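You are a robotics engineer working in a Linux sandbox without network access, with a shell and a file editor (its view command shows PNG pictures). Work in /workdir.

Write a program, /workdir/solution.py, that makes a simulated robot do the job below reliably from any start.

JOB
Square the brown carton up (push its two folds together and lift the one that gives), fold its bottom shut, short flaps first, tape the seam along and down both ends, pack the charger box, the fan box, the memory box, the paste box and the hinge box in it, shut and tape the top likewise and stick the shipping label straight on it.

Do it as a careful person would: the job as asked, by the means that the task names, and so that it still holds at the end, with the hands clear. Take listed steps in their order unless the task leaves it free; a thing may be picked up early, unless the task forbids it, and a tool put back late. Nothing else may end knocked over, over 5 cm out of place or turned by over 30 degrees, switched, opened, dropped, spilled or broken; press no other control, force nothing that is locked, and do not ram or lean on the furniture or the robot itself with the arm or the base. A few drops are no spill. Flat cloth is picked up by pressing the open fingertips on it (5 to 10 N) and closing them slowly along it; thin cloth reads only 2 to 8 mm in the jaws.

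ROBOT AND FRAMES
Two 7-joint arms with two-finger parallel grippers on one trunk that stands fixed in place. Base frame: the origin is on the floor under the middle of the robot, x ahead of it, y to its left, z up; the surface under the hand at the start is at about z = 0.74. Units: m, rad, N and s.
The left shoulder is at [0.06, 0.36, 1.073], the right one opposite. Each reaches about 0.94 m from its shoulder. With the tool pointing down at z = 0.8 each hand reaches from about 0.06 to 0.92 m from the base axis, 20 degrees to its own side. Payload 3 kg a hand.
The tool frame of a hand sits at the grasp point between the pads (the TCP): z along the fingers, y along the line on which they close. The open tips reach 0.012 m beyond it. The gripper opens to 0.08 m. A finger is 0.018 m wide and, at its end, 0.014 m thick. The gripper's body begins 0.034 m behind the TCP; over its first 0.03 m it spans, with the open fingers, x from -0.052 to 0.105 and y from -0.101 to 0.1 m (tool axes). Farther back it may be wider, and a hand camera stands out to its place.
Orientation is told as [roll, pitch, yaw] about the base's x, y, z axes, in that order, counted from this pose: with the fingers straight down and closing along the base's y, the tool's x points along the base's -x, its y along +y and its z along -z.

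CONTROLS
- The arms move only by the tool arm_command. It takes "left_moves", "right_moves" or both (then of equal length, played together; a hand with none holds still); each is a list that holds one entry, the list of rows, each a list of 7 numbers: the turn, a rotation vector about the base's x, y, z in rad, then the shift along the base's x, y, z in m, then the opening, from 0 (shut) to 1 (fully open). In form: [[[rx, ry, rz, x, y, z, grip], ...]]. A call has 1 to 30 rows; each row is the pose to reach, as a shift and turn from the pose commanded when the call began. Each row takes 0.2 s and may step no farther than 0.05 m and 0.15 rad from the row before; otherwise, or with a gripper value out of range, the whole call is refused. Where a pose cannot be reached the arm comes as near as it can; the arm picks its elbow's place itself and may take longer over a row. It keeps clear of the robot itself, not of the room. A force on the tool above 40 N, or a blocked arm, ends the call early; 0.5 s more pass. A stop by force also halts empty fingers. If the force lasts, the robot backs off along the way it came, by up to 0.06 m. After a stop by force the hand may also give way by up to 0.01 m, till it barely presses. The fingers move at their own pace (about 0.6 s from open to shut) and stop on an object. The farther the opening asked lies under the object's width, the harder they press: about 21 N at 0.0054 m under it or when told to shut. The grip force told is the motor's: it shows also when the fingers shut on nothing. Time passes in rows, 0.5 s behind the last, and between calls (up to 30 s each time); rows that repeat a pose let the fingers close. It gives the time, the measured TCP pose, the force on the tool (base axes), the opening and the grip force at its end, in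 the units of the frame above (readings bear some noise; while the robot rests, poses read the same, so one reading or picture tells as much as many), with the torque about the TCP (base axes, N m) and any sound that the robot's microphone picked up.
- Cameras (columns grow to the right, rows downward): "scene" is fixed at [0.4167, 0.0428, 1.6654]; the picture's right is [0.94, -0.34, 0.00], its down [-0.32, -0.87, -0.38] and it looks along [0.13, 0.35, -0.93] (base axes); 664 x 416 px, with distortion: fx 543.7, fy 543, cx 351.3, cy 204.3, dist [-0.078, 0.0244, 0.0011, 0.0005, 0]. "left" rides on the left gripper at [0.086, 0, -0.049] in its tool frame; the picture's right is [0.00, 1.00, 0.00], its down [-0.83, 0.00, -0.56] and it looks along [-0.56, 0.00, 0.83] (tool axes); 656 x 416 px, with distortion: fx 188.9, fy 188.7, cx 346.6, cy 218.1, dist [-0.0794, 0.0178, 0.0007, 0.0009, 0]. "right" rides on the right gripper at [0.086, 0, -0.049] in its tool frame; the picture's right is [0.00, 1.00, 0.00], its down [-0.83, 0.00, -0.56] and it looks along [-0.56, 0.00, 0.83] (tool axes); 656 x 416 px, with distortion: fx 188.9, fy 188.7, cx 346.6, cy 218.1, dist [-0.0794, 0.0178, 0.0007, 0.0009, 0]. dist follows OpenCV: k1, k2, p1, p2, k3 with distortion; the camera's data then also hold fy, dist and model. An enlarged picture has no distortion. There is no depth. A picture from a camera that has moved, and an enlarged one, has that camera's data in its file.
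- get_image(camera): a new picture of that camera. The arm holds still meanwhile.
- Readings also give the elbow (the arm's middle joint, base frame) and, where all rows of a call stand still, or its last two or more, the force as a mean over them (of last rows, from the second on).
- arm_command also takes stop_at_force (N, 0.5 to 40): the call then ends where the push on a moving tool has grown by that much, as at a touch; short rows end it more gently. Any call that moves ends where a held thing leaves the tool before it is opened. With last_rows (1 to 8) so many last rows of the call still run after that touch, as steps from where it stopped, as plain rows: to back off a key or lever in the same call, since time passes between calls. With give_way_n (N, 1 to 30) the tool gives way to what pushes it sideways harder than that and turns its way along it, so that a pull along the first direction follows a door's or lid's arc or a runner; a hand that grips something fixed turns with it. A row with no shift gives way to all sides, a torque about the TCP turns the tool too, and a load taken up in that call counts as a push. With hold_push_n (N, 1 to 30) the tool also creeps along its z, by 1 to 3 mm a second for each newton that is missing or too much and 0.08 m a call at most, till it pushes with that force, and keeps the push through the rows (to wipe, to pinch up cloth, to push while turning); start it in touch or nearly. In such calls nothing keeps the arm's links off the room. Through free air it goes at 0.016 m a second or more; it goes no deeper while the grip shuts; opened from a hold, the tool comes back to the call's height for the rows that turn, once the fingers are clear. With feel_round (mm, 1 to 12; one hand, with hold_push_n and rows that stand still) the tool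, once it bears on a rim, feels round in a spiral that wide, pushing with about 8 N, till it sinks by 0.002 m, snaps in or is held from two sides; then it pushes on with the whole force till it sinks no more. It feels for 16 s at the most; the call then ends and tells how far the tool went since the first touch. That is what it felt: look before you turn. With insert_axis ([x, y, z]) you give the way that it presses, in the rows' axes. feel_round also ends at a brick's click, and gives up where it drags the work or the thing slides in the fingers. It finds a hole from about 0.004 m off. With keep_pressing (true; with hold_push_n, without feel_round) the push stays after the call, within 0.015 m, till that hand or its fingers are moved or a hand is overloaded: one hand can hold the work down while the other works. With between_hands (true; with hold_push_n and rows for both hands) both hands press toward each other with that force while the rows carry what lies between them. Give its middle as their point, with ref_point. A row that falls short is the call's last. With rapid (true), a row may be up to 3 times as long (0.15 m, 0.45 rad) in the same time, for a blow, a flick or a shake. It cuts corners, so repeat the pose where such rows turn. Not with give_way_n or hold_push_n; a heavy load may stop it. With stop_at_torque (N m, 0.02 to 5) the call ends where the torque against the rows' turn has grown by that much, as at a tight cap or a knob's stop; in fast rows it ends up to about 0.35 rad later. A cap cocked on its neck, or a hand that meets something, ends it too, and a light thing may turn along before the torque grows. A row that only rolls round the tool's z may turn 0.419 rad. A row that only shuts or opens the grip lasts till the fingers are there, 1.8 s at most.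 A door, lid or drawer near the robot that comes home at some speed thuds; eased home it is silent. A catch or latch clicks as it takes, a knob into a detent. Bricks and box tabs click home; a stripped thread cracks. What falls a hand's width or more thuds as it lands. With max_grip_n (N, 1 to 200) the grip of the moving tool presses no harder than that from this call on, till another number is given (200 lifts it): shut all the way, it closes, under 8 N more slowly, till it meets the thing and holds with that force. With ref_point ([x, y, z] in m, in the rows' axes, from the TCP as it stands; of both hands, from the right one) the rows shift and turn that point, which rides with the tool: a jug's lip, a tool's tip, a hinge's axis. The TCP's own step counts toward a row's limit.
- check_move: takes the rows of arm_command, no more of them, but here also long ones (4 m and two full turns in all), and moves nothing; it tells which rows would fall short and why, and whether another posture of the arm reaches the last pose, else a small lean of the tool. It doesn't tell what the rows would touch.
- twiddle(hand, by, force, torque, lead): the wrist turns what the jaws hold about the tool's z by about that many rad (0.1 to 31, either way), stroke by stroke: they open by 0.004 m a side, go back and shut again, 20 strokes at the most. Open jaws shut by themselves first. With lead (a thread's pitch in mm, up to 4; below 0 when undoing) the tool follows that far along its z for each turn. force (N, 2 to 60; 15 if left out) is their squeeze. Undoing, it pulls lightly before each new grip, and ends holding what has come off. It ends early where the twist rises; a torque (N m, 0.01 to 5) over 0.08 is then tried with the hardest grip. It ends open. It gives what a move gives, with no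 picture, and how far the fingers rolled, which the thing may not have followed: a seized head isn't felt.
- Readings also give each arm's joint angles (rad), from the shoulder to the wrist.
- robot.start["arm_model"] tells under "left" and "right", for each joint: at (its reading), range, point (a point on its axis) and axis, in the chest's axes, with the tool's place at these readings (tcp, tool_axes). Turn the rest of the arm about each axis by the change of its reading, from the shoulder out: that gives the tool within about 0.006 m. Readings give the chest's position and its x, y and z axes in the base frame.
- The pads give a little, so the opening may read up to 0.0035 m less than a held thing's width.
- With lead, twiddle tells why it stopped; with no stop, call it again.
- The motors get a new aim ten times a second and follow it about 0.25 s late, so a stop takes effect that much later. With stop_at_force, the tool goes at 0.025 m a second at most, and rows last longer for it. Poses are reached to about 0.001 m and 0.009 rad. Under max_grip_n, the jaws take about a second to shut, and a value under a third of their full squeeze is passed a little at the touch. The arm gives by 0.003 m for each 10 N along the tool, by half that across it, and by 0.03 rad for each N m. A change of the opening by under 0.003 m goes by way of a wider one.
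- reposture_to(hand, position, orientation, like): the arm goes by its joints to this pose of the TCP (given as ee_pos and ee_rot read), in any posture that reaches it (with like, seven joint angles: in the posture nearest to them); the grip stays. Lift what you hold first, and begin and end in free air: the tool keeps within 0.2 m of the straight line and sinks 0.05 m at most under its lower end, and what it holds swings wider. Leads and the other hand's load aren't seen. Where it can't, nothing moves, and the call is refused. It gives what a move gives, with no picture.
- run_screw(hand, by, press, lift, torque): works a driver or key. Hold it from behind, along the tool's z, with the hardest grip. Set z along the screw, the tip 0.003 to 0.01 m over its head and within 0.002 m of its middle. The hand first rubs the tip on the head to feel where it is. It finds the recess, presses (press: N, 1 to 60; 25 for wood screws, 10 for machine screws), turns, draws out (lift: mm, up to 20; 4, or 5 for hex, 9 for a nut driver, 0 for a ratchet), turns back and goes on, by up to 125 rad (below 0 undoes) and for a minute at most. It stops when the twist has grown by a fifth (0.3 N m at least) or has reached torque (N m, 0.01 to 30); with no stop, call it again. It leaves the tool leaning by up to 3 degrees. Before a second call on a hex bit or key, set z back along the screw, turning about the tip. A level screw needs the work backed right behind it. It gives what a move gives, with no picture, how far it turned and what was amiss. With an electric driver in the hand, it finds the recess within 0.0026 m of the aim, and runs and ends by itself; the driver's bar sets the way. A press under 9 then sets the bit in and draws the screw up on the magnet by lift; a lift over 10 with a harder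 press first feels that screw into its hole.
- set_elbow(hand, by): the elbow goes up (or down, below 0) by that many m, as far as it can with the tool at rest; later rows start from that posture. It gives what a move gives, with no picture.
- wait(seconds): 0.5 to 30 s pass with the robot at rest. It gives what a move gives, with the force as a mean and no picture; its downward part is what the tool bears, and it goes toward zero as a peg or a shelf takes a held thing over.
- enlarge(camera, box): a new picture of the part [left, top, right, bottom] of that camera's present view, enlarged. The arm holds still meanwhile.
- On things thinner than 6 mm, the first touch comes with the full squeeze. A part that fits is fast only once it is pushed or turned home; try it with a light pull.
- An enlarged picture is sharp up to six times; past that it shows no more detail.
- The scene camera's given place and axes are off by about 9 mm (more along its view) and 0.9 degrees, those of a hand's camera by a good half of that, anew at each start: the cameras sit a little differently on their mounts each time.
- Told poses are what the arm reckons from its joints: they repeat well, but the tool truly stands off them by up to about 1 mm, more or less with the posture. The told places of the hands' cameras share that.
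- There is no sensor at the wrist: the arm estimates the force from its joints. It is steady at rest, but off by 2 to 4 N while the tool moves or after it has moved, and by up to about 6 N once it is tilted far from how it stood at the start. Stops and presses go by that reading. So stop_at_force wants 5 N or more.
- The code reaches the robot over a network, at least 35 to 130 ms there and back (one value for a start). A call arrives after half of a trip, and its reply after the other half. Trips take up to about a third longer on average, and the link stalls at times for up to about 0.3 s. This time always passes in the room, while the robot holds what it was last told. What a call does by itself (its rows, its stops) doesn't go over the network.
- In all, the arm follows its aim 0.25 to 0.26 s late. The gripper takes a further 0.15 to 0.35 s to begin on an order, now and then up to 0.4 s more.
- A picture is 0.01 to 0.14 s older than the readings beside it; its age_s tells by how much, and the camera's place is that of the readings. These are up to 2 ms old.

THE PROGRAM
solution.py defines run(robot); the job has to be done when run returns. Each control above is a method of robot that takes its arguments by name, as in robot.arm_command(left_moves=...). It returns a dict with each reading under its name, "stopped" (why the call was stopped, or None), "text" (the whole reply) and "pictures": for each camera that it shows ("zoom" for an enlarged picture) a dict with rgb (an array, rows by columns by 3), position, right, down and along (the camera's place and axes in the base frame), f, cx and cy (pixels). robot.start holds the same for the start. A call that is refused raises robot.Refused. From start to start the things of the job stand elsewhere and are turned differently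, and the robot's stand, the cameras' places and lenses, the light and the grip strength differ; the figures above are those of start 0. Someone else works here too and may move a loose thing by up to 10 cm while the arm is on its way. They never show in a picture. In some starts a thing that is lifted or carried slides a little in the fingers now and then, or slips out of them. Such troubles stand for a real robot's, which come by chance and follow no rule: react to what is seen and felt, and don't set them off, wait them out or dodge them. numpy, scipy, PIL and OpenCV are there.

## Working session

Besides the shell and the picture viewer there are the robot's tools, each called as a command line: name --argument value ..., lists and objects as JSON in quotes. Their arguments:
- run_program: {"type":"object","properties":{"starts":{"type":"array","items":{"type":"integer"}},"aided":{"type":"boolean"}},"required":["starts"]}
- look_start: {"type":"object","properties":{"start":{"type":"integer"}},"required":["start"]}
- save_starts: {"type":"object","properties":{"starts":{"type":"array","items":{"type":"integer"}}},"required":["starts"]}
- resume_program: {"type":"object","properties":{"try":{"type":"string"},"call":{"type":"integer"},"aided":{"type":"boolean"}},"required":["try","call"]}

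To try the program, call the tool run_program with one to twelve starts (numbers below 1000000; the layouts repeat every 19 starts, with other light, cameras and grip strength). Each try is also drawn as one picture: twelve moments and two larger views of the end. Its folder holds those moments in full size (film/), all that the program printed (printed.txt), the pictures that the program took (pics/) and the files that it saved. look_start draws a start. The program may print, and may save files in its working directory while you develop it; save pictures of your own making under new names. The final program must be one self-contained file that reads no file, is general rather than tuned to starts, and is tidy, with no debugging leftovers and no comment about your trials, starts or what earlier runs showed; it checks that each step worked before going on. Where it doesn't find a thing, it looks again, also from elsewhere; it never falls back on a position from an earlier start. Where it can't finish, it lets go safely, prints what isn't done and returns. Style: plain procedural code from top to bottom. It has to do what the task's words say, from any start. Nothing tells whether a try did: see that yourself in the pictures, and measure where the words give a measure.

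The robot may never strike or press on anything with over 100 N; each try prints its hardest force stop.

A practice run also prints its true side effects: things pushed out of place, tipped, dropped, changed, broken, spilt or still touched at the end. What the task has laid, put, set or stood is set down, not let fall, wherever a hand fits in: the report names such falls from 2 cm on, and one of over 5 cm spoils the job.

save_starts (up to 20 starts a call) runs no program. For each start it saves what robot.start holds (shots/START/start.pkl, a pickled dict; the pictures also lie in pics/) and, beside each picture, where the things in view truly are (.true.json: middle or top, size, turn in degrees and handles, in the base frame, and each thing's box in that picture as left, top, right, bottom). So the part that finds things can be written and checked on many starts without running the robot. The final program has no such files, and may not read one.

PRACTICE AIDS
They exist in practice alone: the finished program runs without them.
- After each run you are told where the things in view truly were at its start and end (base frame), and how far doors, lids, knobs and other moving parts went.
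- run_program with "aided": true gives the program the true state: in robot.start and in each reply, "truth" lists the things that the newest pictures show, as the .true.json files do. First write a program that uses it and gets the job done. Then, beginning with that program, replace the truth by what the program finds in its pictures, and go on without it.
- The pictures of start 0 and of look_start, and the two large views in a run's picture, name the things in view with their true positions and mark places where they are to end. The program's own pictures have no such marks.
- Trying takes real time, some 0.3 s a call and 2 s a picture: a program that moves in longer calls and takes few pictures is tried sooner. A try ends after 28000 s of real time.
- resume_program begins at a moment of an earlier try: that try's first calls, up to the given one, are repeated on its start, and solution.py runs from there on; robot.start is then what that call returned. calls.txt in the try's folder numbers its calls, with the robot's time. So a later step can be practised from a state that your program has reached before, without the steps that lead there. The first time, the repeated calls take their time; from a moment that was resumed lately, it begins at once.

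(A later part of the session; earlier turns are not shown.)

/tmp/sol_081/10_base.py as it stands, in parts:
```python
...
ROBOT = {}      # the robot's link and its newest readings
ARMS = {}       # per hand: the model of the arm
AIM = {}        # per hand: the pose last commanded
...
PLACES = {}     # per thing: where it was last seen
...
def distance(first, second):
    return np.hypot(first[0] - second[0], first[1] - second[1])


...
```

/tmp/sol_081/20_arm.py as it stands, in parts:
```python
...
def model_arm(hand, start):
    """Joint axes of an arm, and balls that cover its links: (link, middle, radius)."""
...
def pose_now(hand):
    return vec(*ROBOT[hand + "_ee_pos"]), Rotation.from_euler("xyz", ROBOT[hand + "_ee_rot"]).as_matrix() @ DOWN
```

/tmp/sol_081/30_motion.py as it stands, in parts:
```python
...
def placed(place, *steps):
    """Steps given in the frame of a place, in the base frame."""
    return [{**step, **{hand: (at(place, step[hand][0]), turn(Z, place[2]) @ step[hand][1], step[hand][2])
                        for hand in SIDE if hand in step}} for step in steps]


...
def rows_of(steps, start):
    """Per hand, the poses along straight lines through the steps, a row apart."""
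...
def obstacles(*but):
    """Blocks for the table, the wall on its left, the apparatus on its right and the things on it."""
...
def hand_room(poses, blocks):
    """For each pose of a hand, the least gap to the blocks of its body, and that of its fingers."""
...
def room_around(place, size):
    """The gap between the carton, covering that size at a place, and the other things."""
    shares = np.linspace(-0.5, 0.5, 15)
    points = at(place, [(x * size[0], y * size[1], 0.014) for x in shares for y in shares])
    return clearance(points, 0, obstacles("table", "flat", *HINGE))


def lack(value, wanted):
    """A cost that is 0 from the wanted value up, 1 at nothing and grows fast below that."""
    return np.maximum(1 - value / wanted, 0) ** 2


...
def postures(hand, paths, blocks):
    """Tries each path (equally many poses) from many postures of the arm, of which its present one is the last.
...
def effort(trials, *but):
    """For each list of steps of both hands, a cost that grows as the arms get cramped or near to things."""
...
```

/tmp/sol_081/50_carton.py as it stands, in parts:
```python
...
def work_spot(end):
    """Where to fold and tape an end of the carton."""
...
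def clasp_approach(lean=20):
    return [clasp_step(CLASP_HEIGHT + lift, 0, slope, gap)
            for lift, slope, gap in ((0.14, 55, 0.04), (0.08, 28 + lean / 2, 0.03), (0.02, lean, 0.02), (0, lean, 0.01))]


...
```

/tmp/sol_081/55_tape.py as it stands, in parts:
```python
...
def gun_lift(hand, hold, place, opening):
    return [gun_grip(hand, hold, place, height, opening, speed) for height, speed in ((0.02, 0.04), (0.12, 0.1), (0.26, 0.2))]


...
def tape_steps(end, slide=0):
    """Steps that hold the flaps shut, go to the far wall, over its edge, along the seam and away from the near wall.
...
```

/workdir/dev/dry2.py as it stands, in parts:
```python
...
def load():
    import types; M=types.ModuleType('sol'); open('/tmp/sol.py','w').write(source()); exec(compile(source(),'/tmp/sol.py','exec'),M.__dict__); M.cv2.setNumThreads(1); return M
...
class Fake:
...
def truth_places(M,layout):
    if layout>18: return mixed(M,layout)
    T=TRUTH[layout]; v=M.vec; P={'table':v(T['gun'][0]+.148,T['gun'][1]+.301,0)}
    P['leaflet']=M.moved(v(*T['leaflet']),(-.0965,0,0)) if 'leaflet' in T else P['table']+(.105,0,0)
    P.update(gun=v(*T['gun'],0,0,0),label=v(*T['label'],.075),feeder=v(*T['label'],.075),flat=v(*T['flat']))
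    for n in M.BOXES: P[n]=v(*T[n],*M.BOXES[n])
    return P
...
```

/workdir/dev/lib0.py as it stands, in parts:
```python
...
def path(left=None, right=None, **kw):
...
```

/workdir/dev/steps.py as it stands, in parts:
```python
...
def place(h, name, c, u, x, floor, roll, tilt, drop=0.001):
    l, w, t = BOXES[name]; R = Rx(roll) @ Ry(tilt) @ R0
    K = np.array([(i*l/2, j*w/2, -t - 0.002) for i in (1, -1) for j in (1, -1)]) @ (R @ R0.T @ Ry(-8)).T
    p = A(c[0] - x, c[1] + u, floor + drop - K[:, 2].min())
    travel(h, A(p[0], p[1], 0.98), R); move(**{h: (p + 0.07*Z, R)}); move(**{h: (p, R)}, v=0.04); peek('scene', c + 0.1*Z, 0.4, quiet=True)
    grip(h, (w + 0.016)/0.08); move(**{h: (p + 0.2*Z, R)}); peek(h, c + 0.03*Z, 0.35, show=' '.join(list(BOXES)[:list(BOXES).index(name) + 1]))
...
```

```bash
cd /workdir; cat dev/sol/55_tape.py dev/sol/90_run.py dev/sol/20_arm.py
```

```text
# ---------------------------------------------------------------- the tape gun

# The grip and the tool's axes in the gun's frame: for work, with the hand turned round, and from the side plate's side.
# The handle's end lies against the hand, so the gun cannot droop.
WORK_HOLD = vec(-0.04, -0.017, 0.003), turn(Y, -19) @ DOWN
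TURNED_HOLD = vec(-0.085, -0.017, 0.003), turn(Y, -22) @ turn(Z, 180) @ DOWN
PLATE_HOLD = vec(-0.085, -0.017, -0.003), turn(X, 180) @ TURNED_HOLD[1]


def gun_grip(hand, hold, place, height, opening, speed=0.2):
    """A hand that high over its hold on the gun that lies at a place."""
    (point, tool), (middle, lying) = hold, gun_frame(*place[3:])
    return placed(place, {hand: (middle + lying @ point + height * Z, lying @ tool, opening), "speed": speed})[0]


def gun_lift(hand, hold, place, opening):
    return [gun_grip(hand, hold, place, height, opening, speed) for height, speed in ((0.02, 0.04), (0.12, 0.1), (0.26, 0.2))]


def gun_opening(hold):
    """The opening that leaves the handle play on both sides."""
    return (np.abs(hold[1][:, 1]) @ (0.018, GUN_HANDLE, 0.02) + 0.026) / 0.08


def take_gun(hand, hold):
    opening = gun_opening(hold)
    descent = gun_lift(hand, hold, PLACES["gun"], opening)[::-1]
    prepare(*descent, but=["gun"])
    follow(dict(descent[1], speed=0.2))
    place = look_closely("gun", hand)
    follow(gun_grip(hand, hold, place, 0.03, opening, 0.1))
    follow(gun_grip(hand, hold, place, 0, opening, 0.025), stop_at_force=12)
    set_grip(0, hand)
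    require(ROBOT[hand + "_opening"] > GUN_HANDLE / 2, "the jaws miss the gun's handle")
    LIFTED.setdefault("gun", place)
    lift = gun_lift(hand, hold, place, 0)
    for steps in (lift[:1], lift[1:]):
        follow(*steps)
        require(holds(hand, GUN_HANDLE), "the gun does not stay in the fingers")


def lay_gun(hand, hold):
    """Lays the gun where it was first taken from; it counts as lifted till it is seen to lie there."""
    place = LIFTED["gun"]
    descent = [gun_grip(hand, hold, place, height, 0, speed)
               for height, speed in ((0.26, 0.15), (0.045, 0.15), (0.02, 0.025), (0.002, 0.012), (-0.018, 0.005))]
    *leave, clear = gun_lift(hand, hold, place, 0.6)
    prepare(*descent[:3], but=["gun"])
    follow(descent[1])
    follow(*descent[2:], stop_at_force=8)
    require(holds(hand, GUN_HANDLE), "the gun slipped out of the fingers")
    set_grip(0.6, hand)
    follow(*leave)
    PLACES["gun"] = place
    look_closely("gun", hand, 0.022)
    del LIFTED["gun"]
    follow(clear)


def pass_gun(giver, taker):
    """Passes the gun, nose down, from a hand on the side of its plate to the other hand."""
    def holding(hand, back, opening):
        (point, tool), hanging = PLATE_HOLD if hand == giver else WORK_HOLD, axes(SIDE[taker] * Y, -Z)
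        return {hand: (vec(0.48, 0, 1.2) + hanging @ (point - back * tool[:, 2]), hanging @ tool, opening), "speed": 0.05}

    prepare({**holding(giver, 0, 0), **holding(taker, 0.14, 0.8)}, holding(taker, 0, 0.8), holding(giver, 0.14, 0.8))
    follow(holding(taker, 0, 0.8), stop_at_force=12)
    set_grip(0, taker)
    require(holds(taker, GUN_HANDLE), "the second hand misses the gun's handle")
    set_grip(0.8, giver)
    follow(holding(giver, 0.14, 0.8))
    park(giver, LIFTED["gun"])


def tip_gun():
    """Takes a gun that stands on edge by its reel and tips it over onto its plate."""
    def tipping(tool, angle, back, opening):
        rolled = turn(X, -side * angle)
        return placed(place, {"left": (edge + rolled @ (top - edge + back * Z), rolled @ tool, opening)})[0]["left"]

    place = PLACES["gun"]
    side, tape = np.sign(sin(place[3])), gun_parts(*place[3:])[0]
    top, edge = vec(*tape.mean(0)[:2], tape[:, 2].max() - 0.018), side * GUN_WIDTH / 2 * Y
    keys = [*[(0, back, 1) for back in np.linspace(0.21, 0, 8)], *[(angle, 0, 0.65) for angle in (0, 0, 0, 17, 34, 50)],
            *[(50, back, 1) for back in (0, 0, 0, 0.04)], (30, 0.08, 1), (10, 0.14, 1), (0, 0.21, 1)]
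    ways = list(itertools.product((0, 180), (0, -20, 20)))
    paths = [[tipping(turn(Z, yaw) @ turn(Y, tilt) @ DOWN, *key) for key in keys] for yaw, tilt in ways]
    _, hand, best = roomiest(paths, [abs(tilt) / 10 for _, tilt in ways], "gun", *BOXES)
    require(hand, "no hand reaches the gun")
    steps = [{hand: pose, "speed": 0.05} for pose in paths[best]]
    park(OTHER[hand], place)
    prepare(*steps, but=["gun"])
    follow(*steps)


def return_gun():
    """Lays a gun that fell back in its place, right side up; where room is short, the jaws take it askew."""
    for _ in range(TRIES):
        require(locate("gun", sum((look(*pose) for pose in LOOKS), [])), "the gun is not to be seen")
        if abs(cos(PLACES["gun"][3])) > 0.5:
            break
        tip_gun()
    ways = [(hold, (hold[0], turn(Z, yaw) @ turn(X, roll) @ hold[1]), (hold is TURNED_HOLD) + (abs(yaw) + abs(roll)) / 10)
            for hold in ([WORK_HOLD, TURNED_HOLD] if cos(PLACES["gun"][3]) > 0 else [PLATE_HOLD])
            for yaw, roll in itertools.product((0, -12, 12, -25, 25), repeat=2)]
    paths = [[gun_grip("left", askew_hold, PLACES["gun"], height, gun_opening(askew_hold))["left"]
              for height in np.linspace(0.26, 0.005, 12)] for _, askew_hold, _ in ways]
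    _, hand, best = roomiest(paths, [cost for *_, cost in ways], "gun", *BOXES)
    require(hand, "no hand reaches the gun")
    hold, askew_hold, _ = ways[best]
    park(OTHER[hand], np.minimum(PLACES["gun"], LIFTED["gun"]))
    take_gun(hand, askew_hold)
    if hold is PLATE_HOLD:
        pass_gun(hand, OTHER[hand])
        hand, hold = OTHER[hand], WORK_HOLD
    lay_gun(hand, hold)


# ---------------------------------------------------------------- taping

def seam_end(end, side):
    """The far (1) or near (-1) end of the seam."""
    return vec(side * (INNER[0] / 2 + CARD), 0, HINGE[end]["long"] + CARD / 2)


def rolling(point, normal, lean, force, speed=0.04, slide=0):
    """A step that presses the roller on a point of a face, with the handle raised by lean toward the robot.

    Slide is how far the gun sits forward in the jaws; give is how far the arm yields to the force.
    """
    (grip, tool), gun = WORK_HOLD, axes(-Y, vec(cos(lean), 0, -sin(lean)))
    arm = gun @ (grip - GUN_ROLLER - slide * X)
    lever = np.cross(Y, arm)
    give = force * (0.0004 * normal + 0.03 * lever * (lever @ normal))
    return {"right": (point + ROLLER * normal - give + arm, gun @ tool, 0), "speed": speed, "give": give}


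def dab_steps(end, side, depth, force):
    """Steps that roll along an end wall to a depth and press there briefly."""
    return [rolling(seam_end(end, side) - depth * Z, side * X, DAB_LEAN[side], press, speed)
            for press, speed in ((2, 0.03), (force, 0.2), (force, 0.2), (2, 0.2))]


def tape_steps(end, slide=0):
    """Steps that hold the flaps shut, go to the far wall, over its edge, along the seam and away from the near wall.

    The roller passes the edges without pressing, lest it catch.
    """
    far, near, backward = seam_end(end, 1), seam_end(end, -1), turn(Z, 180) @ DOWN

    def holding(x, lean, opening):
        return [{"left": fingertip(vec(x, 0, far[2] + height), Z, turn(Y, -lean) @ backward, opening), "speed": speed}
                for height, speed in ((0.06, 0.2), (0.012, 0.08), (-0.005, 0.012))]

    def aside(x, y, height):
        return {"left": (vec(x, y, far[2] + height), turn(Y, 130 * y - 5) @ backward, 0.55)}

    approach = [aside(-0.04, 0.06, 0.14), *holding(-0.085, 20, 0.55), rolling(far + (0.035, 0, 0.06), X, 90, 0, 0.2),
                rolling(far + (0.015, 0, -DABS[0]), X, 90, 0, 0.2)]
    over = [rolling(far + (0.008, 0, 0.012), Z, 90, 0), rolling(far + (-0.012, 0, 0.012), Z, 88, 0)]
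    along = [rolling(far - 0.012 * X, Z, 88, 9, 0.015, slide), rolling(far - 0.05 * X, Z, 88, 11, 0.04, slide),
             {"left": shifted(approach[3]["left"], vec(-0.005, 0.02, 0.025))}, aside(-0.06, 0.12, 0.07), aside(0, 0.2, 0.09),
             *[rolling(far - (0.05 + 0.167 * k) * X, Z, 88 - 52 * k, 11 - 2 * k, 0.05, slide) for k in np.arange(1, 7) / 6],
             aside(0.06, 0.2, 0.09), *holding(0.07, -10, 0.75),
             rolling(near + (-0.005, 0, 0.004), -X, 32, 0, 0.04, slide), rolling(near + (-0.005, 0, -DABS[1]), -X, 28, 0, 0.04, slide)]
    away = [rolling(near + (-0.015, 0, -DABS[0]), -X, 36, 0), rolling(near + (-0.015, 0, 0.08), -X, 45, 0, 0.12)]
    return approach, over, along, away


def tape_runs(stretch, steps):
    """Takes the roller through steps on a stretch of the strip; tells how often the tape was heard to run."""
    ROBOT["sounds"] = ""
    try:
        follow(*steps)
    finally:
        if "rip" in ROBOT["sounds"]:
            TAPED.add(stretch)
    return ROBOT["sounds"].count("rip")


def stick_on_wall(end, side, shift):
    """Presses the tape on an end wall at each depth, ever harder till it is heard to run; over old tape it is silent."""
    place, again = moved(PLACES[end], shift), (end, side) in TAPED
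    for depth in DABS[::side]:
        dabs = [placed(place, *dab_steps(end, side, depth - shift[2], force))
                for force in ((7, 10) if again else (7, 10, 13, 17))]
        require(any(tape_runs((end, side), dab) for dab in dabs) or again, "the tape does not take on an end wall")


def feel_slide(end):
    """Presses the roller on the seam; tells from the arm's yielding how far the gun sits forward in the jaws."""
    slide, (grip, hold) = 0, WORK_HOLD
    for _ in range(TRIES + 1):
        (step,) = placed(PLACES[end], tape_steps(end, slide)[2][0])
        follow(step)
        position, tool = pose_now("right")
        lag = position - AIM["right"][0] + (tool - AIM["right"][1]) @ hold.T @ (GUN_ROLLER - grip)
        slide += lag[2] - step["give"][2]
        if lag[2] > step["give"][2] / 2:
            return slide
    raise Trouble("the roller does not meet the seam")


def run_tape(end):
    """Lays one strip up the far wall, along the seam and down the near wall, and breaks it off."""
    place, before = PLACES[end], set(TAPED)
    approach, over, _, away = tape_steps(end)
    follow(*placed(place, *approach))
    stick_on_wall(end, 1, 0 * X)
    follow(*placed(place, *over))
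    slide = feel_slide(end)
    require(slide < 0.008 or (end, 1) in before, "the gun has slid in the jaws")
    along = placed(place, *tape_steps(end, slide)[2])
    for stretch, steps, runs in (((end, "start"), along[:2], 1), ((end, "rest"), along[2:], 5)):
        require(ROBOT["right_opening"] < GUN_HANDLE + 0.0015, "the gun has turned in the jaws")
        require(tape_runs(stretch, steps) >= runs or stretch in before, "the tape does not run along the seam")
    stick_on_wall(end, -1, -slide * turn(Y, DAB_LEAN[-1])[:, 0])
    TAPED.add((end, "all"))
    follow(*placed(place, *away))


def use_gun(end):
    """Takes the gun, tapes an end of the carton, and lays the gun back whether that worked or not."""
    if not locate("gun", find(end)):
        find("gun")
    place = PLACES[end]
    steps = placed(place, *sum(tape_steps(end), []))
    prepare(steps[0])
    take_gun("right", WORK_HOLD)
    home = dict(gun_lift("right", WORK_HOLD, LIFTED["gun"], 0)[-1], speed=0.15)
    try:
        prepare({**steps[0], "right": AIM["right"]}, *steps, home, but=["gun"])
        run_tape(end)
    finally:
        outward = turn(Z, place[2])[:, 0] * np.sign(AIM["right"][0][0] - place[0])
        rise = max(TABLE + HINGE[end]["long"] + 0.24 - AIM["right"][0][2], 0)
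        follow({"right": shifted(AIM["right"], rise * (Z + 0.2 * outward)), "speed": 0.08},
               {"left": shifted(AIM["left"], 0.08 * Z)}, {"left": shifted(AIM["left"], vec(0, 0.12, 0.15))})
        if holds("right", GUN_HANDLE):
            follow(home)
            lay_gun("right", WORK_HOLD)


def tape_shut(end):
    if "gun" in LIFTED:
        return_gun()
    if (end, "all") not in TAPED:
        use_gun(end)
    PLACES[end] = vec(*PLACES[end][:4], 90, 90, 90, 90)
    if flaps_show(find(end), end, "long", AJAR) > 0.5:
        TAPED.remove((end, "all"))
        raise Trouble("the tape does not hold the flaps")


# ---------------------------------------------------------------- the job

def let_go():
    """Lowers what a hand still holds till it touches, opens the hands and lifts them clear."""
    call("wait", seconds=1)
    for hand in SIDE:
        try:
            AIM[hand] = (*pose_now(hand), AIM[hand][2])
            if AIM[hand][2] == 0 and ROBOT[hand + "_opening"] > 0.01:
                follow({hand: shifted(AIM[hand], (TABLE + 0.02 - AIM[hand][0][2]) * Z), "speed": 0.025}, stop_at_force=8)
            set_grip(min(ROBOT[hand + "_opening"] / 0.08 + 0.2, 1), hand)
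            follow({hand: shifted(AIM[hand], np.clip(TABLE + 0.36 - AIM[hand][0][2], 0, 0.2) * Z), "speed": 0.1})
        except (Trouble, ROBOT["link"].Refused) as trouble:
            print(f"The {hand} hand could not get clear: {trouble}")


def succeeds(title, job, *arguments):
    """Does a job, anew after each trouble; tells whether it worked."""
    for _ in range(3 * TRIES):
        try:
            job(*arguments)
            return True
        except (Trouble, ROBOT["link"].Refused) as trouble:
            print(f"Trouble in {title}: {trouble}.")
            let_go()
    return False


def run(robot):
    for state in (ROBOT, CAMERAS, PLACES, LIFTED, TAPED):
        state.clear()
    ROBOT.update(robot.start, link=robot, sounds="")
    for hand in SIDE:
        model_arm(hand, robot.start)
        AIM[hand] = (*pose_now(hand), 1.0)

    packing = [(f"packing the {name} box", pack, name) for name in PACKING]
    jobs = [("finding the things", survey), ("squaring the carton up", square_up),
            ("folding the bottom", fold_shut, "bottom"), ("taping the bottom", tape_shut, "bottom"),
            ("turning the carton over", open_for_packing), *packing,
            ("folding the top", fold_shut, "top"), ("taping the top", tape_shut, "top"),
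            ("sticking the label on", stick_label), ("pressing the label down", press_label)]
    for done, job in enumerate(jobs):
        if not succeeds(*job):
            print(f"Not done: {', '.join(title for title, *_ in jobs[done:])}.")
            return
    print("The carton is packed, taped and labelled.")


# ---------------------------------------------------------------- the arms' model

def model_arm(hand, start):
    """Joint axes of an arm, and balls that cover its links: (link, middle, radius)."""
    arm = {key: np.array(value, float) for key, value in start["arm_model"][hand].items()}
    arm["range"][3, 0] = 0.62   # the arm is at full stretch well before the elbow's stop
    point, tcp = arm["point"] + start["chest position"], arm["tcp"] + start["chest position"]
    axis = arm["axis"] / np.linalg.norm(arm["axis"], axis=1, keepdims=True)
    nearest = []
    for i in range(6):
        along = np.linalg.lstsq(np.c_[axis[i], -axis[i + 1]], point[i + 1] - point[i], rcond=None)[0]
        nearest.append((point[i] + along[0] * axis[i], point[i + 1] + along[1] * axis[i + 1]))
    shoulder, (elbow, forearm), wrist, flange = nearest[0][0], nearest[3], nearest[4][0], nearest[5][1]
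    neck = wrist + 0.52 * (forearm - wrist)
    inward = -SIDE[hand] * axis[5]
    x, y, z = arm["tool_axes"]
    rods = [(0, shoulder - 0.3 * Z, shoulder, 0.08, 4), (3, shoulder, elbow, 0.06, 4),
            (3, elbow - 0.055 * axis[3], elbow + 0.055 * axis[3], 0.058, 3), (4, forearm, neck, 0.056, 4),
            (5, neck + 0.06 * inward, wrist + 0.09 * inward, 0.033, 5), (5, wrist, wrist + 0.08 * inward, 0.055, 3),
            (6, wrist, flange, 0.046, 3), (6, flange - 0.04 * z, flange + 0.075 * z, 0.045, 4),
            (7, tcp - 0.06 * z - 0.078 * y, tcp - 0.06 * z + 0.078 * y, 0.026, 9),
            (7, tcp - 0.085 * z - 0.075 * y, tcp - 0.085 * z + 0.075 * y, 0.028, 7),
            (7, tcp - 0.058 * z + 0.09 * x - 0.009 * y, tcp - 0.058 * z + 0.09 * x + 0.009 * y, 0.021, 2),
            (7, tcp - 0.079 * z + 0.065 * x, tcp - 0.1 * z + 0.04 * x, 0.021, 2),
            (7, tcp - 0.046 * z - 0.04 * x, tcp - 0.066 * z - 0.04 * x, 0.016, 2)]
    balls = [(link, a + k * (b - a), radius) for link, a, b, radius, n in rods for k in np.linspace(0, 1, n)]
    arm["link"], arm["middle"], arm["radius"] = (np.array(column) for column in zip(*balls))
    ARMS[hand] = dict(arm, point=point, axis=axis, tcp=tcp, shoulder=shoulder)


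def link_frames(hand, joints):
    """Turn and shift of each link, for many sets of joint angles at once."""
    arm = ARMS[hand]
    turns, shifts = [np.tile(np.eye(3), (len(joints), 1, 1))], [np.zeros((len(joints), 3))]
    for axis, point, angle in zip(arm["axis"], arm["point"], (joints - arm["at"]).T[:, :, None, None]):
        cross = np.cross(np.eye(3), axis)
        turns.append(turns[-1] @ (np.eye(3) + np.sin(angle) * cross + (1 - np.cos(angle)) * (cross @ cross)))
        shifts.append(shifts[-1] + (turns[-2] - turns[-1]) @ point)
    return np.stack(turns, 1), np.stack(shifts, 1)


def arm_balls(hand, joints):
    arm = ARMS[hand]
    turns, shifts = link_frames(hand, joints)
    return np.einsum("nbij,bj->nbi", turns[:, arm["link"]], arm["middle"]) + shifts[:, arm["link"]]


def tool_poses(hand, joints):
    turns, shifts = link_frames(hand, joints)
    return turns[:, 7] @ ARMS[hand]["tcp"] + shifts[:, 7], turns[:, 7] @ ARMS[hand]["tool_axes"].T


def finger_balls(openings):
    """For each opening, balls that cover the fingers, in the tool's frame; and their radii."""
    balls = np.array([(x, side * out, z, radius) for side in (1, -1) for x in (-0.003, 0.003)
                      for out, z, radius in ((0.007, 0.005, 0.008), (0.009, -0.008, 0.01), (0.015, -0.025, 0.012))])
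    return balls[:, :3] + np.multiply.outer(openings, 0.04 * Y * np.sign(balls[:, :3])), balls[:, 3]


def solve_joints(hand, joints, position, tool, rounds):
    """Moves each set of joint angles toward its pose by the least change; also tells how far off it ends."""
    arm = ARMS[hand]
    for done in range(rounds + 1):
        turns, shifts = link_frames(hand, joints)
        tcp = turns[:, 7] @ arm["tcp"] + shifts[:, 7]
        twist = Rotation.from_matrix(tool @ arm["tool_axes"] @ turns[:, 7].transpose(0, 2, 1)).as_rotvec()
        error = np.hstack([position - tcp, 0.3 * twist])
        if done == rounds:
            return joints, np.linalg.norm(error, axis=1)
        axis = np.einsum("nkij,kj->nki", turns[:, :7], arm["axis"])
        point = np.einsum("nkij,kj->nki", turns[:, :7], arm["point"]) + shifts[:, :7]
        effect = np.concatenate([np.cross(axis, tcp[:, None] - point), 0.3 * axis], axis=2)
        step = (effect @ np.linalg.solve(effect.transpose(0, 2, 1) @ effect + 1e-4 * np.eye(6), error[..., None]))[..., 0]
        step /= np.maximum(1, np.abs(step).max(1, keepdims=True) / 0.3)
        joints = np.clip(joints + step, *arm["range"].T)


def joints_now(hand):
    return np.array([ROBOT[hand + "_joint angles"]], float)


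def pose_now(hand):
    return vec(*ROBOT[hand + "_ee_pos"]), Rotation.from_euler("xyz", ROBOT[hand + "_ee_rot"]).as_matrix() @ DOWN
```

```bash
cd /workdir; cat dev/dry2.py; grep -n "def spot" -A8 dev/sol/*.py; ls -d */081* */*081* 2>/dev/null | head -20
```

```text
"""dry run of dev/sol on layouts with stubbed perception: dry2.py 0,1,2 [v] [jobs substring]"""
import os; os.environ['OMP_NUM_THREADS']='1'; os.environ['OPENBLAS_NUM_THREADS']='1'
import sys,glob,pickle,time,inspect,traceback; sys.path.insert(0,'/workdir/dev')
import numpy as np, warnings; warnings.simplefilter('ignore')
from truth import TRUTH
from multiprocessing import Pool
np.set_printoptions(precision=2,suppress=True,linewidth=220)
SRC=''.join(open(f).read() for f in sorted(glob.glob('/workdir/dev/sol/*.py'))); STUBS=open('/workdir/dev/dry_stubs.py').read()
def source(): return SRC
def load():
    import types; M=types.ModuleType('sol'); open('/tmp/sol.py','w').write(source()); exec(compile(source(),'/tmp/sol.py','exec'),M.__dict__); M.cv2.setNumThreads(1); return M
LOW=('call','follow','prepare','travel','set_grip','<listcomp>','<lambda>','run')
class Fake:
    class Refused(Exception): pass
    def __init__(s,M,layout,verbose):
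        s.M=M; s.start=pickle.load(open('/workdir/shots/%d/start.pkl'%(layout%19),'rb')); s.verbose=verbose; s.t=0; s.n=0; s.W={}; s.out=[]
        s.q={h:np.array([s.start[h+'_joint angles']],float) for h in M.SIDE}; s.cmd={h:(np.array(s.start[h+'_ee_pos']),M.DOWN) for h in M.SIDE}; s.g={h:1. for h in M.SIDE}
    def where(s):
        f=sys._getframe(); st=[]
        while f:
            if f.f_code.co_filename=='/tmp/sol.py' and f.f_code.co_name not in LOW: st.append((f.f_code.co_name,f.f_locals,f.f_lineno))
            f=f.f_back
        return st
    def reply(s):
        M=s.M; r={'stopped':None,'time_s':s.t,'heard':'rip '*6}; st=s.where(); fn=st[0][0] if st else ''
        for h in s.q:
            p,R=s.cmd[h]; o=s.g[h]*.08
            if o==0: o={'move_carton':.003,**{k:.022 for k in ('take_gun','run_tape','stick_on_wall','lay_gun','tape_shut','use_gun','tape_runs','feel_slide','pass_gun')}}.get(fn,M.PLACES[st[0][1]['name']][4] if fn in('pick','put_in') and st[0][1]['name'] in M.PLACES else 0)
            r.update({h+'_ee_pos':list(p),h+'_ee_rot':list(M.Rotation.from_matrix(R@M.DOWN).as_euler('xyz')),h+'_joint angles':list(s.q[h][0]),h+'_force':[0,8*M.SIDE[h],0],h+'_opening':o})
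        return r
    def check(s,tag=''):
        M=s.M; st=s.where(); key=(st[0][0]+':'+str(st[0][1].get('end',st[0][1].get('name',st[0][1].get('kind',''))))[:3]) if st else '-'
        if s.verbose: key+=':%d'%st[0][2]
        W=s.W.setdefault(key+tag,{})
        def put(k,v,lim):
            if v<lim and v<W.get(k,9): W[k]=v
        B={h:M.arm_balls(h,s.q[h])[0] for h in s.q}
        for h in B:
            a=M.ARMS[h]; m=np.minimum(s.q[h][0]-a['range'][:,0],a['range'][:,1]-s.q[h][0]); put(h[0]+'.q%d'%(m.argmin()+1),m.min(),.08)
            if 'table' not in M.PLACES: continue
            fixed=M.obstacles(*[n for n in M.PLACES if n!='table']); obs={'table':fixed[:1],'wall':fixed[1:2],'equip':fixed[2:]}
            for n in M.PLACES:
                if n not in('table','label','packing') and not (n=='gun' and (s.g['right']==0 or key.startswith(('take_gun','lay_gun'))) and h=='right' and any(x[0]=='tape_shut' for x in st)) and not(st and n==st[0][1].get('name')): obs[n]=M.obstacles(*[k for k in M.PLACES if k!=n])
            for n,b in obs.items():
                for part,sel in (('arm',(a['link']>0)&(a['link']<7)),('hand',a['link']==7)):
                    if part=='hand' and n in M.HINGE and not key.startswith(('pick','put_in','take_gun','look','park','lay_gun','take_label')) and not tag: continue
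                    if n in('flat',*M.HINGE) and key.startswith(('stand_up','turn_over','move_c','draw_flat','push_f')) and not tag: continue
                    put('%s.%s/%s'%(h[0],part,n),float(M.clearance(B[h][sel],a['radius'][sel],b)),.012 if part=='arm' else .006)
            far,near=a['link']>=5,a['link']==0; put(h[0]+'.self',M.ball_gap(B[h][far],a['radius'][far],B[h][near],a['radius'][near]),.03)
        put('arms',M.ball_gap(B['left'],M.ARMS['left']['radius'],B['right'],M.ARMS['right']['radius']),.03)
    def arm_command(s,left_moves=None,right_moves=None,**kw):
        M=s.M; Rot=M.Rotation; s.n+=1; mv={h:np.array(m[0]) for h,m in (('left',left_moves),('right',right_moves)) if m}; base=dict(s.cmd)
        for h,m in mv.items():
            d=np.diff(np.vstack([np.zeros(6),m[:,:6]]),axis=0); Rs=Rot.from_rotvec(np.vstack([np.zeros(3),m[:,:3]]))
            assert not(len(m)>30 or np.linalg.norm(d[:,3:],axis=1).max()>.05 or (Rs[1:]*Rs[:-1].inv()).magnitude().max()>.15 or m[:,6].min()<0 or m[:,6].max()>1),'rows'
        N=len(next(iter(mv.values())))
        for i in range(N):
            for h,m in mv.items():
                p=base[h][0]+m[i,3:6]; R=Rot.from_rotvec(m[i,:3]).as_matrix()@base[h][1]; s.g[h]=m[i,6]
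                s.q[h],e=M.solve_joints(h,s.q[h],p,R,4); s.cmd[h]=(p,R)
                if e[0]>0.003: W=s.W.setdefault('<'.join(x[0] for x in s.where()[:2])+str(s.where()[0][1].get('end',''))+' SHORT',{}); W[h]=max(W.get(h,0),e[0])
            if (N-1-i)%3==0: s.check()
            s.t+=.2
        s.t+=.7; return s.reply()
    def reposture_to(s,hand,position,orientation,like):
        M=s.M; s.n+=1; R=M.Rotation.from_euler('xyz',orientation).as_matrix()@M.DOWN; p=np.array(position); q0=s.q[hand]
        q,e=M.solve_joints(hand,np.array([like]),p,R,20)
        for k in np.linspace(0,1,8)[1:]: s.q[hand]=q0+(q-q0)*k; s.check('~')
        if s.verbose: s.out.append('   %s %s q %s'%(s.where()[0][0],hand,q[0]))
        s.cmd[hand]=(p,R); s.t+=1+abs(q-q0).max(); return s.reply()
    def wait(s,seconds): s.n+=1; s.t+=seconds; return s.reply()
def mixed(M,layout):
    rng=np.random.default_rng(layout); table=truth_places(M,layout%19)['table']; table[1]=rng.choice([.14,.14,.19,.19,.24]); g=np.linspace(-.5,.5,13)
    def rel(n): P=truth_places(M,int(rng.integers(19))); p=P[n].copy(); p[:2]+=table[:2]-P['table'][:2]; return p
    while True:
        M.PLACES.clear(); M.PLACES.update(table=table,leaflet=table+(.105,0,0),gun=rel('gun'))
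        for n in ('feeder','flat',*M.BOXES):
            for _ in range(30):
                p=rel(n); p[:3]+=rng.normal(size=3)*(.006,.004,3); c=M.shape(n,p)[0]; e=c[[4,2]]-c[0]; pts=np.array([c.mean(0)+a*e[0]+b*e[1] for a in g for b in g]); pts[:,2]=.746
                if M.clearance(pts,0,M.obstacles('table'))>.012 and pts[:,1].max()<table[1]+.39: M.PLACES[n]=p; break
            else: break
        else: return dict(M.PLACES,label=M.PLACES['feeder'])
def truth_places(M,layout):
    if layout>18: return mixed(M,layout)
    T=TRUTH[layout]; v=M.vec; P={'table':v(T['gun'][0]+.148,T['gun'][1]+.301,0)}
    P['leaflet']=M.moved(v(*T['leaflet']),(-.0965,0,0)) if 'leaflet' in T else P['table']+(.105,0,0)
    P.update(gun=v(*T['gun'],0,0,0),label=v(*T['label'],.075),feeder=v(*T['label'],.075),flat=v(*T['flat']))
    for n in M.BOXES: P[n]=v(*T[n],*M.BOXES[n])
    return P
def one(layout):
    M=load(); R=Fake(M,layout,'v' in sys.argv[2:]); t=time.time()
    def survey():
        M.PLACES.update(truth_places(M,layout))
        for pose in M.LOOKS[1:]+M.LOOKS[:1]: M.look(*pose)
    M.survey=survey; M.take_view=lambda *a,**k:None; M.locate=lambda *a,**k:True; M.shows=lambda *a,**k:0; M.print=lambda *a:R.out.append(str(a[0])[:150])
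    exec(STUBS,M.__dict__)
    try: M.run(R)
    except SystemError: pass
    except Exception: R.out.append(traceback.format_exc()[-900:])
    o=['  %s: %s'%(k,' '.join('%s %.0f'%(n,v*1000) for n,v in W.items())) for k,W in R.W.items() if W and not any(x in k for x in os.environ.get('HIDE','@').split(','))]
    return '\n'.join(['== %d: %d calls, %.0f s sim, cpu %.0f'%(layout,R.n,R.t,time.time()-t)]+o+[x for x in R.out if 'The carton is packed' not in x])
if __name__=='__main__':
    L=range(19) if sys.argv[1]=='all' else range(*map(int,sys.argv[1].split('-'))) if '-' in sys.argv[1] else [int(x) for x in sys.argv[1].split(',')]
    with Pool(2) as P: print('\n'.join(P.map(one,L,1)))
dev/sol/10_base.py:113:def spot(ahead, left, yaw=0):
dev/sol/10_base.py-114-    """A place, told from the middle of the table's near edge."""
dev/sol/10_base.py-115-    return PLACES["table"] + (ahead - TABLE_SIZE[0] / 2, left, yaw)
dev/sol/10_base.py-116-
dev/sol/10_base.py-117-
dev/sol/10_base.py-118-def block(middle, size, tilt=0):
dev/sol/10_base.py-119-    """The corners of a block, tilted about y; corners 4, 2 and 1 adjoin corner 0 along x, y and z."""
dev/sol/10_base.py-120-    corners = np.array(list(itertools.product((-0.5, 0.5), repeat=3))) * size
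dev/sol/10_base.py-121-    return corners @ turn(Y, tilt).T + middle
runs/081_start154
runs/081_start154
runs/081_start155
runs/081_start155
runs/081_start156
runs/081_start156
runs/081_start157
runs/081_start157
runs/081_start158
runs/081_start158
runs/081_start159
runs/081_start159
runs/081_start160
runs/081_start160
runs/081_start161
runs/081_start161
runs/081_start162
runs/081_start162
runs/081_start163
runs/081_start163
```

```bash
cd /workdir; ls runs/081_start157 runs/081_start163; cut -c1-420 runs/081_start157/printed.txt | head -3; cut -c1-420 runs/081_start163/printed.txt | head -3; grep -n -i "reach" runs/081_start157/calls.txt | head -3 | cut -c1-400;  grep -n -i "reach" runs/081_start163/calls.txt | head -3 | cut -c1-400; tail -25 runs/081_start157/calls.txt | cut -c1-330; cat dev/dry_stubs.py
```

```text
runs/081_start157:
calls.txt
film
film.png
pics
printed.txt
solution.py

runs/081_start163:
calls.txt
film
film.png
pics
printed.txt
solution.py
Trouble in turning the carton over: left hand out of reach, approached as far as the arm can row 2 (row 2: joint 4 at its end (1 is at the shoulder); short by 0.017 m and 0.035 rad).
Trouble in turning the carton over: left hand out of reach, approached as far as the arm can row 2 (row 2: joint 4 at its end (1 is at the shoulder); short by 0.017 m and 0.035 rad).
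Trouble in turning the carton over: left hand out of reach, approached as far as the arm can row 2 (row 2: joint 4 at its end (1 is at the shoulder); short by 0.017 m and 0.035 rad).
Trouble in taping the bottom: right hand out of reach, approached as far as the arm can row 30 (row 30: the arm is stretched; short by 0.017 m and 0.087 rad).
Trouble in taping the bottom: right hand out of reach, approached as far as the arm can row 30 (row 30: the arm is stretched; short by 0.017 m and 0.087 rad).
Trouble in taping the bottom: right hand out of reach, approached as far as the arm can row 30 (row 30: the arm is stretched; short by 0.016 m and 0.087 rad).
285 568.1 s wait
286 569.2 s arm_command
287 570.9 s arm_command
288 571.9 s arm_command
289 573.8 s arm_command
290 576.4 s reposture_to
291 578.6 s reposture_to
292 580.4 s reposture_to
293 582.2 s reposture_to
294 584.2 s reposture_to
295 584.9 s arm_command
296 585.0 s get_image
297 585.1 s get_image
298 588.3 s reposture_to
299 590.0 s reposture_to
300 591.9 s reposture_to
301 594.3 s reposture_to
302 596.5 s reposture_to
303 597.3 s arm_command
304 598.5 s arm_command
305 600.1 s wait
306 601.0 s arm_command
307 602.8 s arm_command
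308 603.8 s arm_command
309 605.7 s arm_command
_bp=best_place; _ps=plan_squaring; _pl=plan_label; _pp=plan_pick; _o=[]
def _rel(p): return '(%.3f,%.3f,%d)'%tuple(p-spot(0,0))
def best_place(*a): p=_bp(*a); _o.append(_rel(p)); return p
def plan_squaring(): p=_ps(); _o.append(_rel(p[0])+'%+d%+d'%tuple(p[1].values())); return p
def pick(n,h,g,_p=pick): _o.append("%s:%s%d,%d"%(n[0],h[0],*g[:2])); return _p(n,h,g)
def drag_free(n,w,_d=drag_free): r=_d(n,w); _o.append("DRAG"+n[0]+"-+"[r]); return r
def plan_label(): p=_pl(); print('  '+' '.join(_o[:5])); print('  '+' '.join(_o[5:])+' '+str(p)); return p
def feel_slide(end): follow(*placed(PLACES[end],tape_steps(end)[2][0])); return 0
def fit(views,guesses,*a,**k): return {n:(g,1) for n,g in guesses.items()}
import os as _os
if _os.environ.get('STOP'):
    def _stop(*a): print('  '+' '.join(_o)); raise SystemError
    globals()[_os.environ['STOP']]=_stop
_route=route
def route(hand,goal):
    import sys as _s
    w=_route(hand,goal); st=np.linspace(joints_now(hand),goal[None],17,axis=1); c0=way_costs(hand,st)[0]
    if c0>=.5 and _os.environ.get('ROUTE'):
        f=_s._getframe(); n=[]
        while f and len(n)<5: n.append(f.f_code.co_name); f=f.f_back
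        print('  route %s %s %.1f -> %.1f bow %.2f sink %.3f stray %.2f'%(hand[0],n[3:],c0,way_costs(hand,w[None])[0],np.linalg.norm(w[8]-st[0,8]),*swerve(tool_poses(hand,st[0])[0])))
    return w
_lab=[0]
def shows(v,name,*a):
    if name!='label': return 0
    _lab[0]+=1; return _lab[0]%2
def let_go(): raise SystemError
_rng=np.random.default_rng(1); _seen={}
def locate(name,*a):
    if name in ('flat','bottom','top') and _os.environ.get('NOISE') and _seen.get(name)!=tuple(PLACES[name][:3]):
        p=PLACES[name].copy(); p[:3]+=_rng.uniform(-1,1,3)*(.003,.003,1)+(0,0,1.5); PLACES[name]=p; _seen[name]=tuple(p[:3])
    return True
def clasp_step(*a,_c=clasp_step):
    if len(a)>4 and a[1]==0: _o.append('lean%d'%a[2])
    return _c(*a)
```

```bash
cd /workdir; cat > /tmp/w2.py <<'E'
import sys; sys.path.insert(0,'/workdir/dev')
from dry2 import *
import itertools
def go(a):
    L,ty=a
    M=load(); R=Fake(M,L,False); M.ROBOT.update(R.start,link=R,sounds='')
    for h in M.SIDE: M.model_arm(h,R.start); M.AIM[h]=(*M.pose_now(h),1.)
    M.PLACES.update(truth_places(M,L)); M.PLACES['table'][1]+=ty; M.PLACES.pop('flat')
    out=[f"L{L} dy {ty} table {M.PLACES['table']} gun {M.PLACES['gun'][:3]} range {M.ARMS['left']['range'][3]}"]
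    def best_place(places, stages):
        c0=np.array([[20 * M.lack(M.room_around(place, M.INNER), 0.03), 15 * M.distance(place, places[0])+ 0.03 * abs(place[2] - places[0][2])] for place in places])
        cs=np.c_[c0,np.array([M.effort(t,*M.HINGE)/2 for t in zip(*map(stages,places))]).T]
        for i in np.argsort(cs.sum(1))[:5]: out.append(f"  {np.round(places[i],3).tolist()} {cs[i]} {cs[i].sum():.1f}")
    M.best_place=best_place
    M.work_spot('bottom')
    return '\n'.join(out)
with Pool(2) as P: print('\n'.join(P.map(go,[(5,0),(11,0),(5,.04),(11,.04)],1)))
E
time python3 /tmp/w2.py
```

```text
L5 dy 0 table [0.6  0.19 0.  ] gun [ 0.45 -0.11 10.  ] range [0.62 3.04]
  [0.41, 0.165, 18.0] [4.34 1.14 0.29 1.22 6.51 2.93] 16.4
  [0.41, 0.13, 18.0] [ 0.23  0.84  0.28  1.   25.93  3.02] 31.3
  [0.45, 0.165, 24.0] [25.69  1.76  0.32  0.63  2.67  0.99] 32.1
  [0.43, 0.165, 18.0] [22.23  1.34  0.31  0.68  6.94  1.94] 33.4
  [0.43, 0.165, 24.0] [22.67  1.52  0.3   1.1   6.83  1.89] 34.3
L11 dy 0 table [0.75 0.19 0.  ] gun [ 0.6  -0.11 10.  ] range [0.62 3.04]
  [0.515, 0.165, 12.0] [0.   1.01 0.41 0.36 0.51 0.76] 3.0
  [0.515, 0.13, 12.0] [0.   0.74 0.4  0.35 2.51 0.57] 4.6
  [0.515, 0.09, 12.0] [0.   1.07 0.4  0.34 5.32 0.8 ] 7.9
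  [0.515, 0.13, 18.0] [0.   0.92 0.39 0.36 7.33 2.04] 11.0
  [0.54, 0.13, 12.0] [ 0.    0.36  0.44  0.37 10.27  1.73] 13.2
L5 dy 0.04 table [0.6  0.23 0.  ] gun [ 0.45 -0.11 10.  ] range [0.62 3.04]
  [0.41, 0.17, 18.0] [4.94 0.84 0.29 1.24 4.67 3.18] 15.2
  [0.45, 0.17, 24.0] [25.69  1.62  0.32  0.64  1.89  1.  ] 31.2
  [0.41, 0.13, 18.0] [ 0.23  1.21  0.28  1.   25.93  2.88] 31.5
  [0.43, 0.17, 18.0] [22.85  1.14  0.31  0.69  5.07  2.07] 32.1
  [0.43, 0.17, 24.0] [23.3   1.32  0.3   1.12  5.02  1.76] 32.8
L11 dy 0.04 table [0.75 0.23 0.  ] gun [ 0.6  -0.11 10.  ] range [0.62 3.04]
  [0.515, 0.17, 12.0] [0.   0.74 0.42 0.37 0.51 1.07] 3.1
  [0.515, 0.13, 12.0] [0.   1.07 0.4  0.35 2.51 0.57] 4.9
  [0.515, 0.13, 18.0] [0.   1.25 0.39 0.36 7.33 2.04] 11.4
  [0.54, 0.13, 12.0] [ 0.    0.96  0.44  0.37 10.27  1.73] 13.8
  [0.58, 0.13, 0.0] [ 9.22  0.85  2.93  0.42 13.51  2.42] 29.3
real	0m34.474s
user	1m2.228s
sys	0m4.674s
```

```bash
cd /workdir; cat > /tmp/w3.py <<'E'
import sys; sys.path.insert(0,'/workdir/dev')
from dry2 import *
import itertools
np.set_printoptions(precision=1)
def go(a):
    L,place=a
    M=load(); R=Fake(M,L,False); M.ROBOT.update(R.start,link=R,sounds='')
    for h in M.SIDE: M.model_arm(h,R.start); M.AIM[h]=(*M.pose_now(h),1.)
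    M.PLACES.update(truth_places(M,L)); M.PLACES.pop('flat')
    out=[f"L{L}"]; place=np.array(place)
    def show(tag,steps,hand):
        rows=M.rows_of(steps,{**M.AIM,**steps[0]})[hand]
        c,t=M.postures(hand,[rows],M.obstacles()); t=t[0,c[0].argmin()]
        out.append(f"{tag} {hand} cost {c.min():.1f} room {M.hand_room(rows,M.obstacles())[0].min():.3f} q4 "+' '.join('%.2f'%q for q in t[:,3]))
    if L==5:
        for lean in (20,30,40):
            for h in M.SIDE: show(lean,M.placed(place,*M.clasp_approach(lean)),h)
        P=[np.array(p) for p in itertools.product((.39,.41,.43),(.13,.165),(6,12,18,24))]
        E=np.array([M.effort([M.placed(p,*M.clasp_approach(l)) for p in P]) for l in (20,30,40)]+[M.effort([M.placed(p,*M.clasp_approach(l)[2:]) for p in P]) for l in (20,30,40)]).T
        for p,e in zip(P,E): out.append(f"{p.tolist()} {e}")
    else:
        a,o,al,aw=M.tape_steps('bottom')
        show('tape',[dict(s,speed=.2) for s in M.placed(place,*a[4:],*o,*al[:2])],'right')
        P=[np.array(p) for p in itertools.product((.49,.515,.53),(.09,.13,.165),(0,6,12,18))]
        tape=sum(M.tape_steps('bottom'),[])
        def tp(p): t=M.placed(p,*tape); return [{**t[0], **M.gun_lift("right", M.WORK_HOLD, M.PLACES["gun"], 0)[-1]}, *t]
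        E=np.array([M.effort([tp(p) for p in P])]+[M.effort([M.placed(p,*M.clasp_approach(l)) for p in P]) for l in (20,30,40)]).T
        for p,e in zip(P,E): out.append(f"{p.tolist()} {e} room {M.room_around(p,M.INNER):.3f}")
    return '\n'.join(out)
with Pool(2) as P: print('\n'.join(P.map(go,[(5,(.394,.161,20)),(11,(.52,.166,16))],1)))
E
time python3 /tmp/w3.py; grep -n "^INNER\|^CLASP\|^TABLE_SIZE\|^DAB\|^HINGE\|^HALF" dev/sol/10_base.py
```

```text
L5
20 left cost 99.3 room 0.027 q4 3.01 3.04 3.04 3.04 3.04 3.02 2.97 2.93
20 right cost 0.5 room -0.001 q4 2.28 2.29 2.29 2.28 2.27 2.25 2.22 2.19
30 left cost 93.8 room 0.043 q4 3.01 3.04 3.04 3.04 3.00 2.97
30 right cost 0.5 room -0.003 q4 2.28 2.29 2.28 2.27 2.24 2.21
40 left cost 77.3 room 0.044 q4 3.01 3.04 3.04 3.04 3.02 2.99
40 right cost 0.5 room 0.008 q4 2.28 2.29 2.29 2.27 2.25 2.22
[0.39, 0.13, 6.0] [ 9.9 11.1  3.7  9.3 10.5  3. ]
[0.39, 0.13, 12.0] [23.5 26.4  7.3 20.8 24.4  5.6]
[0.39, 0.13, 18.0] [132.  104.4  62.5  42.2  27.5   7.6]
[0.39, 0.13, 24.0] [390.9 344.9 282.2  47.3  62.4  10.4]
[0.39, 0.165, 6.0] [2.1 5.4 4.4 1.8 4.9 3.8]
[0.39, 0.165, 12.0] [7.4 8.2 4.6 5.1 6.3 3.2]
[0.39, 0.165, 18.0] [50.5 51.2 36.8  7.2  9.2  5.9]
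[0.39, 0.165, 24.0] [310.2 297.2 264.9   9.7  57.2  74. ]
[0.41, 0.13, 6.0] [24.5 24.2  4.2 24.7 24.3  4.3]
[0.41, 0.13, 12.0] [49.9 25.5  5.5 48.9 24.5  4.6]
[0.41, 0.13, 18.0] [51.9 28.   7.8 48.8 25.7  5.7]
[0.41, 0.13, 24.0] [178.9 128.2  78.2  50.3  27.7   7.2]
[0.41, 0.165, 6.0] [ 7.6 12.5  5.8  7.8 12.7  5.9]
[0.41, 0.165, 12.0] [10.9 14.5  6.1 10.2 13.7  5.3]
[0.41, 0.165, 18.0] [13.  14.3  6.7 10.1 12.1  4.9]
[0.41, 0.165, 24.0] [120.  109.2  80.8   9.8  11.8   6.4]
[0.43, 0.13, 6.0] [55.2 24.3  4.2 55.4 24.5  4.4]
[0.43, 0.13, 12.0] [59.3 24.6  4.4 59.3 24.5  4.4]
[0.43, 0.13, 18.0] [60.8 25.9  5.7 59.4 24.7  4.6]
[0.43, 0.13, 24.0] [49.9 28.4  7.9 46.8 25.9  5.5]
[0.43, 0.165, 6.0] [14.5 20.6  8.  14.7 20.8  8.2]
[0.43, 0.165, 12.0] [13.8 18.9  6.5 13.9 18.9  6.6]
[0.43, 0.165, 18.0] [13.9 16.3  5.6 12.6 15.2  4.6]
[0.43, 0.165, 24.0] [13.7 14.7  6.8 10.4 12.2  4.6]
L11
tape right cost 56.6 room 0.152 q4 0.63 0.62 0.81 0.92 0.99 1.04 1.24 1.25 1.46
[0.49, 0.09, 0.0] [256.    1.1   1.4   0.8] room 0.060
[0.49, 0.09, 6.0] [4.2 1.3 1.7 0.8] room 0.071
[0.49, 0.09, 12.0] [2.5 1.4 1.7 0.8] room 0.068
[0.49, 0.09, 18.0] [4.  6.4 6.2 1.2] room 0.065
[0.49, 0.13, 0.0] [293.6   0.9   0.8   0.8] room 0.083
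[0.49, 0.13, 6.0] [36.   0.9  0.8  0.8] room 0.080
[0.49, 0.13, 12.0] [1.1 0.9 0.9 0.8] room 0.080
[0.49, 0.13, 18.0] [1.2 1.7 1.9 0.9] room 0.082
[0.49, 0.165, 0.0] [315.7   1.    0.9   0.8] room 0.096
[0.49, 0.165, 6.0] [88.5  1.   0.9  0.8] room 0.093
[0.49, 0.165, 12.0] [1.3 1.  0.9 0.8] room 0.091
[0.49, 0.165, 18.0] [2.  1.  0.9 0.8] room 0.092
[0.515, 0.09, 0.0] [149.8   2.1   2.5   0.8] room 0.052
[0.515, 0.09, 6.0] [1.5 2.6 2.9 0.8] room 0.047
[0.515, 0.09, 12.0] [ 1.6 10.6  9.3  1.7] room 0.043
[0.515, 0.09, 18.0] [ 2.7 39.2 24.4  4.3] room 0.041
[0.515, 0.13, 0.0] [210.2   1.    0.9   0.8] room 0.059
[0.515, 0.13, 6.0] [3.3 1.  0.9 0.8] room 0.057
[0.515, 0.13, 12.0] [1.1 5.  5.7 1.8] room 0.060
[0.515, 0.13, 18.0] [ 4.1 14.7 16.7  4. ] room 0.057
[0.515, 0.165, 0.0] [244.4   1.    0.9   0.9] room 0.074
[0.515, 0.165, 6.0] [5.3 1.  0.9 0.9] room 0.069
[0.515, 0.165, 12.0] [1.5 1.  0.9 0.9] room 0.068
[0.515, 0.165, 18.0] [729.9   1.7   1.9   1. ] room 0.071
[0.53, 0.09, 0.0] [87.6  3.1  3.3  0.9] room 0.037
[0.53, 0.09, 6.0] [1.1 6.4 5.  0.9] room 0.032
[0.53, 0.09, 12.0] [ 1.3 30.5 23.   4.2] room 0.028
[0.53, 0.09, 18.0] [ 3.  54.1 24.4  4.3] room 0.028
[0.53, 0.13, 0.0] [156.2   1.    0.9   0.9] room 0.045
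[0.53, 0.13, 6.0] [1.9 4.  4.5 1.3] room 0.045
[0.53, 0.13, 12.0] [ 1.2 14.4 16.3  3.9] room 0.046
[0.53, 0.13, 18.0] [577.2  26.1  24.4   4.4] room 0.042
[0.53, 0.165, 0.0] [198.6   1.    1.    0.9] room 0.059
[0.53, 0.165, 6.0] [3.4 1.  1.  0.9] room 0.055
[0.53, 0.165, 12.0] [177.5   1.8   2.    0.9] room 0.055
[0.53, 0.165, 18.0] [750.9   4.5   5.2   2. ] room 0.060
18:TABLE_SIZE = (0.7, 0.8)
25:INNER = (0.22, 0.15)
26:HALF = {"short": 0.112, "long": 0.0768}
27:HINGE = {"bottom": {"short": 0.1635, "long": 0.167}, "top": {"short": 0.088, "long": 0.0927}}
32:CLASP_HEIGHT = 0.109                    # where the walls are held to turn the carton over
49:DABS = (0.043, 0.017)                   # how far down the end walls the tape is pressed on
50:DAB_LEAN = {1: 90, -1: 18}              # the handle's slope at the far and the near wall
real	0m9.884s
user	0m12.291s
sys	0m0.810s
```

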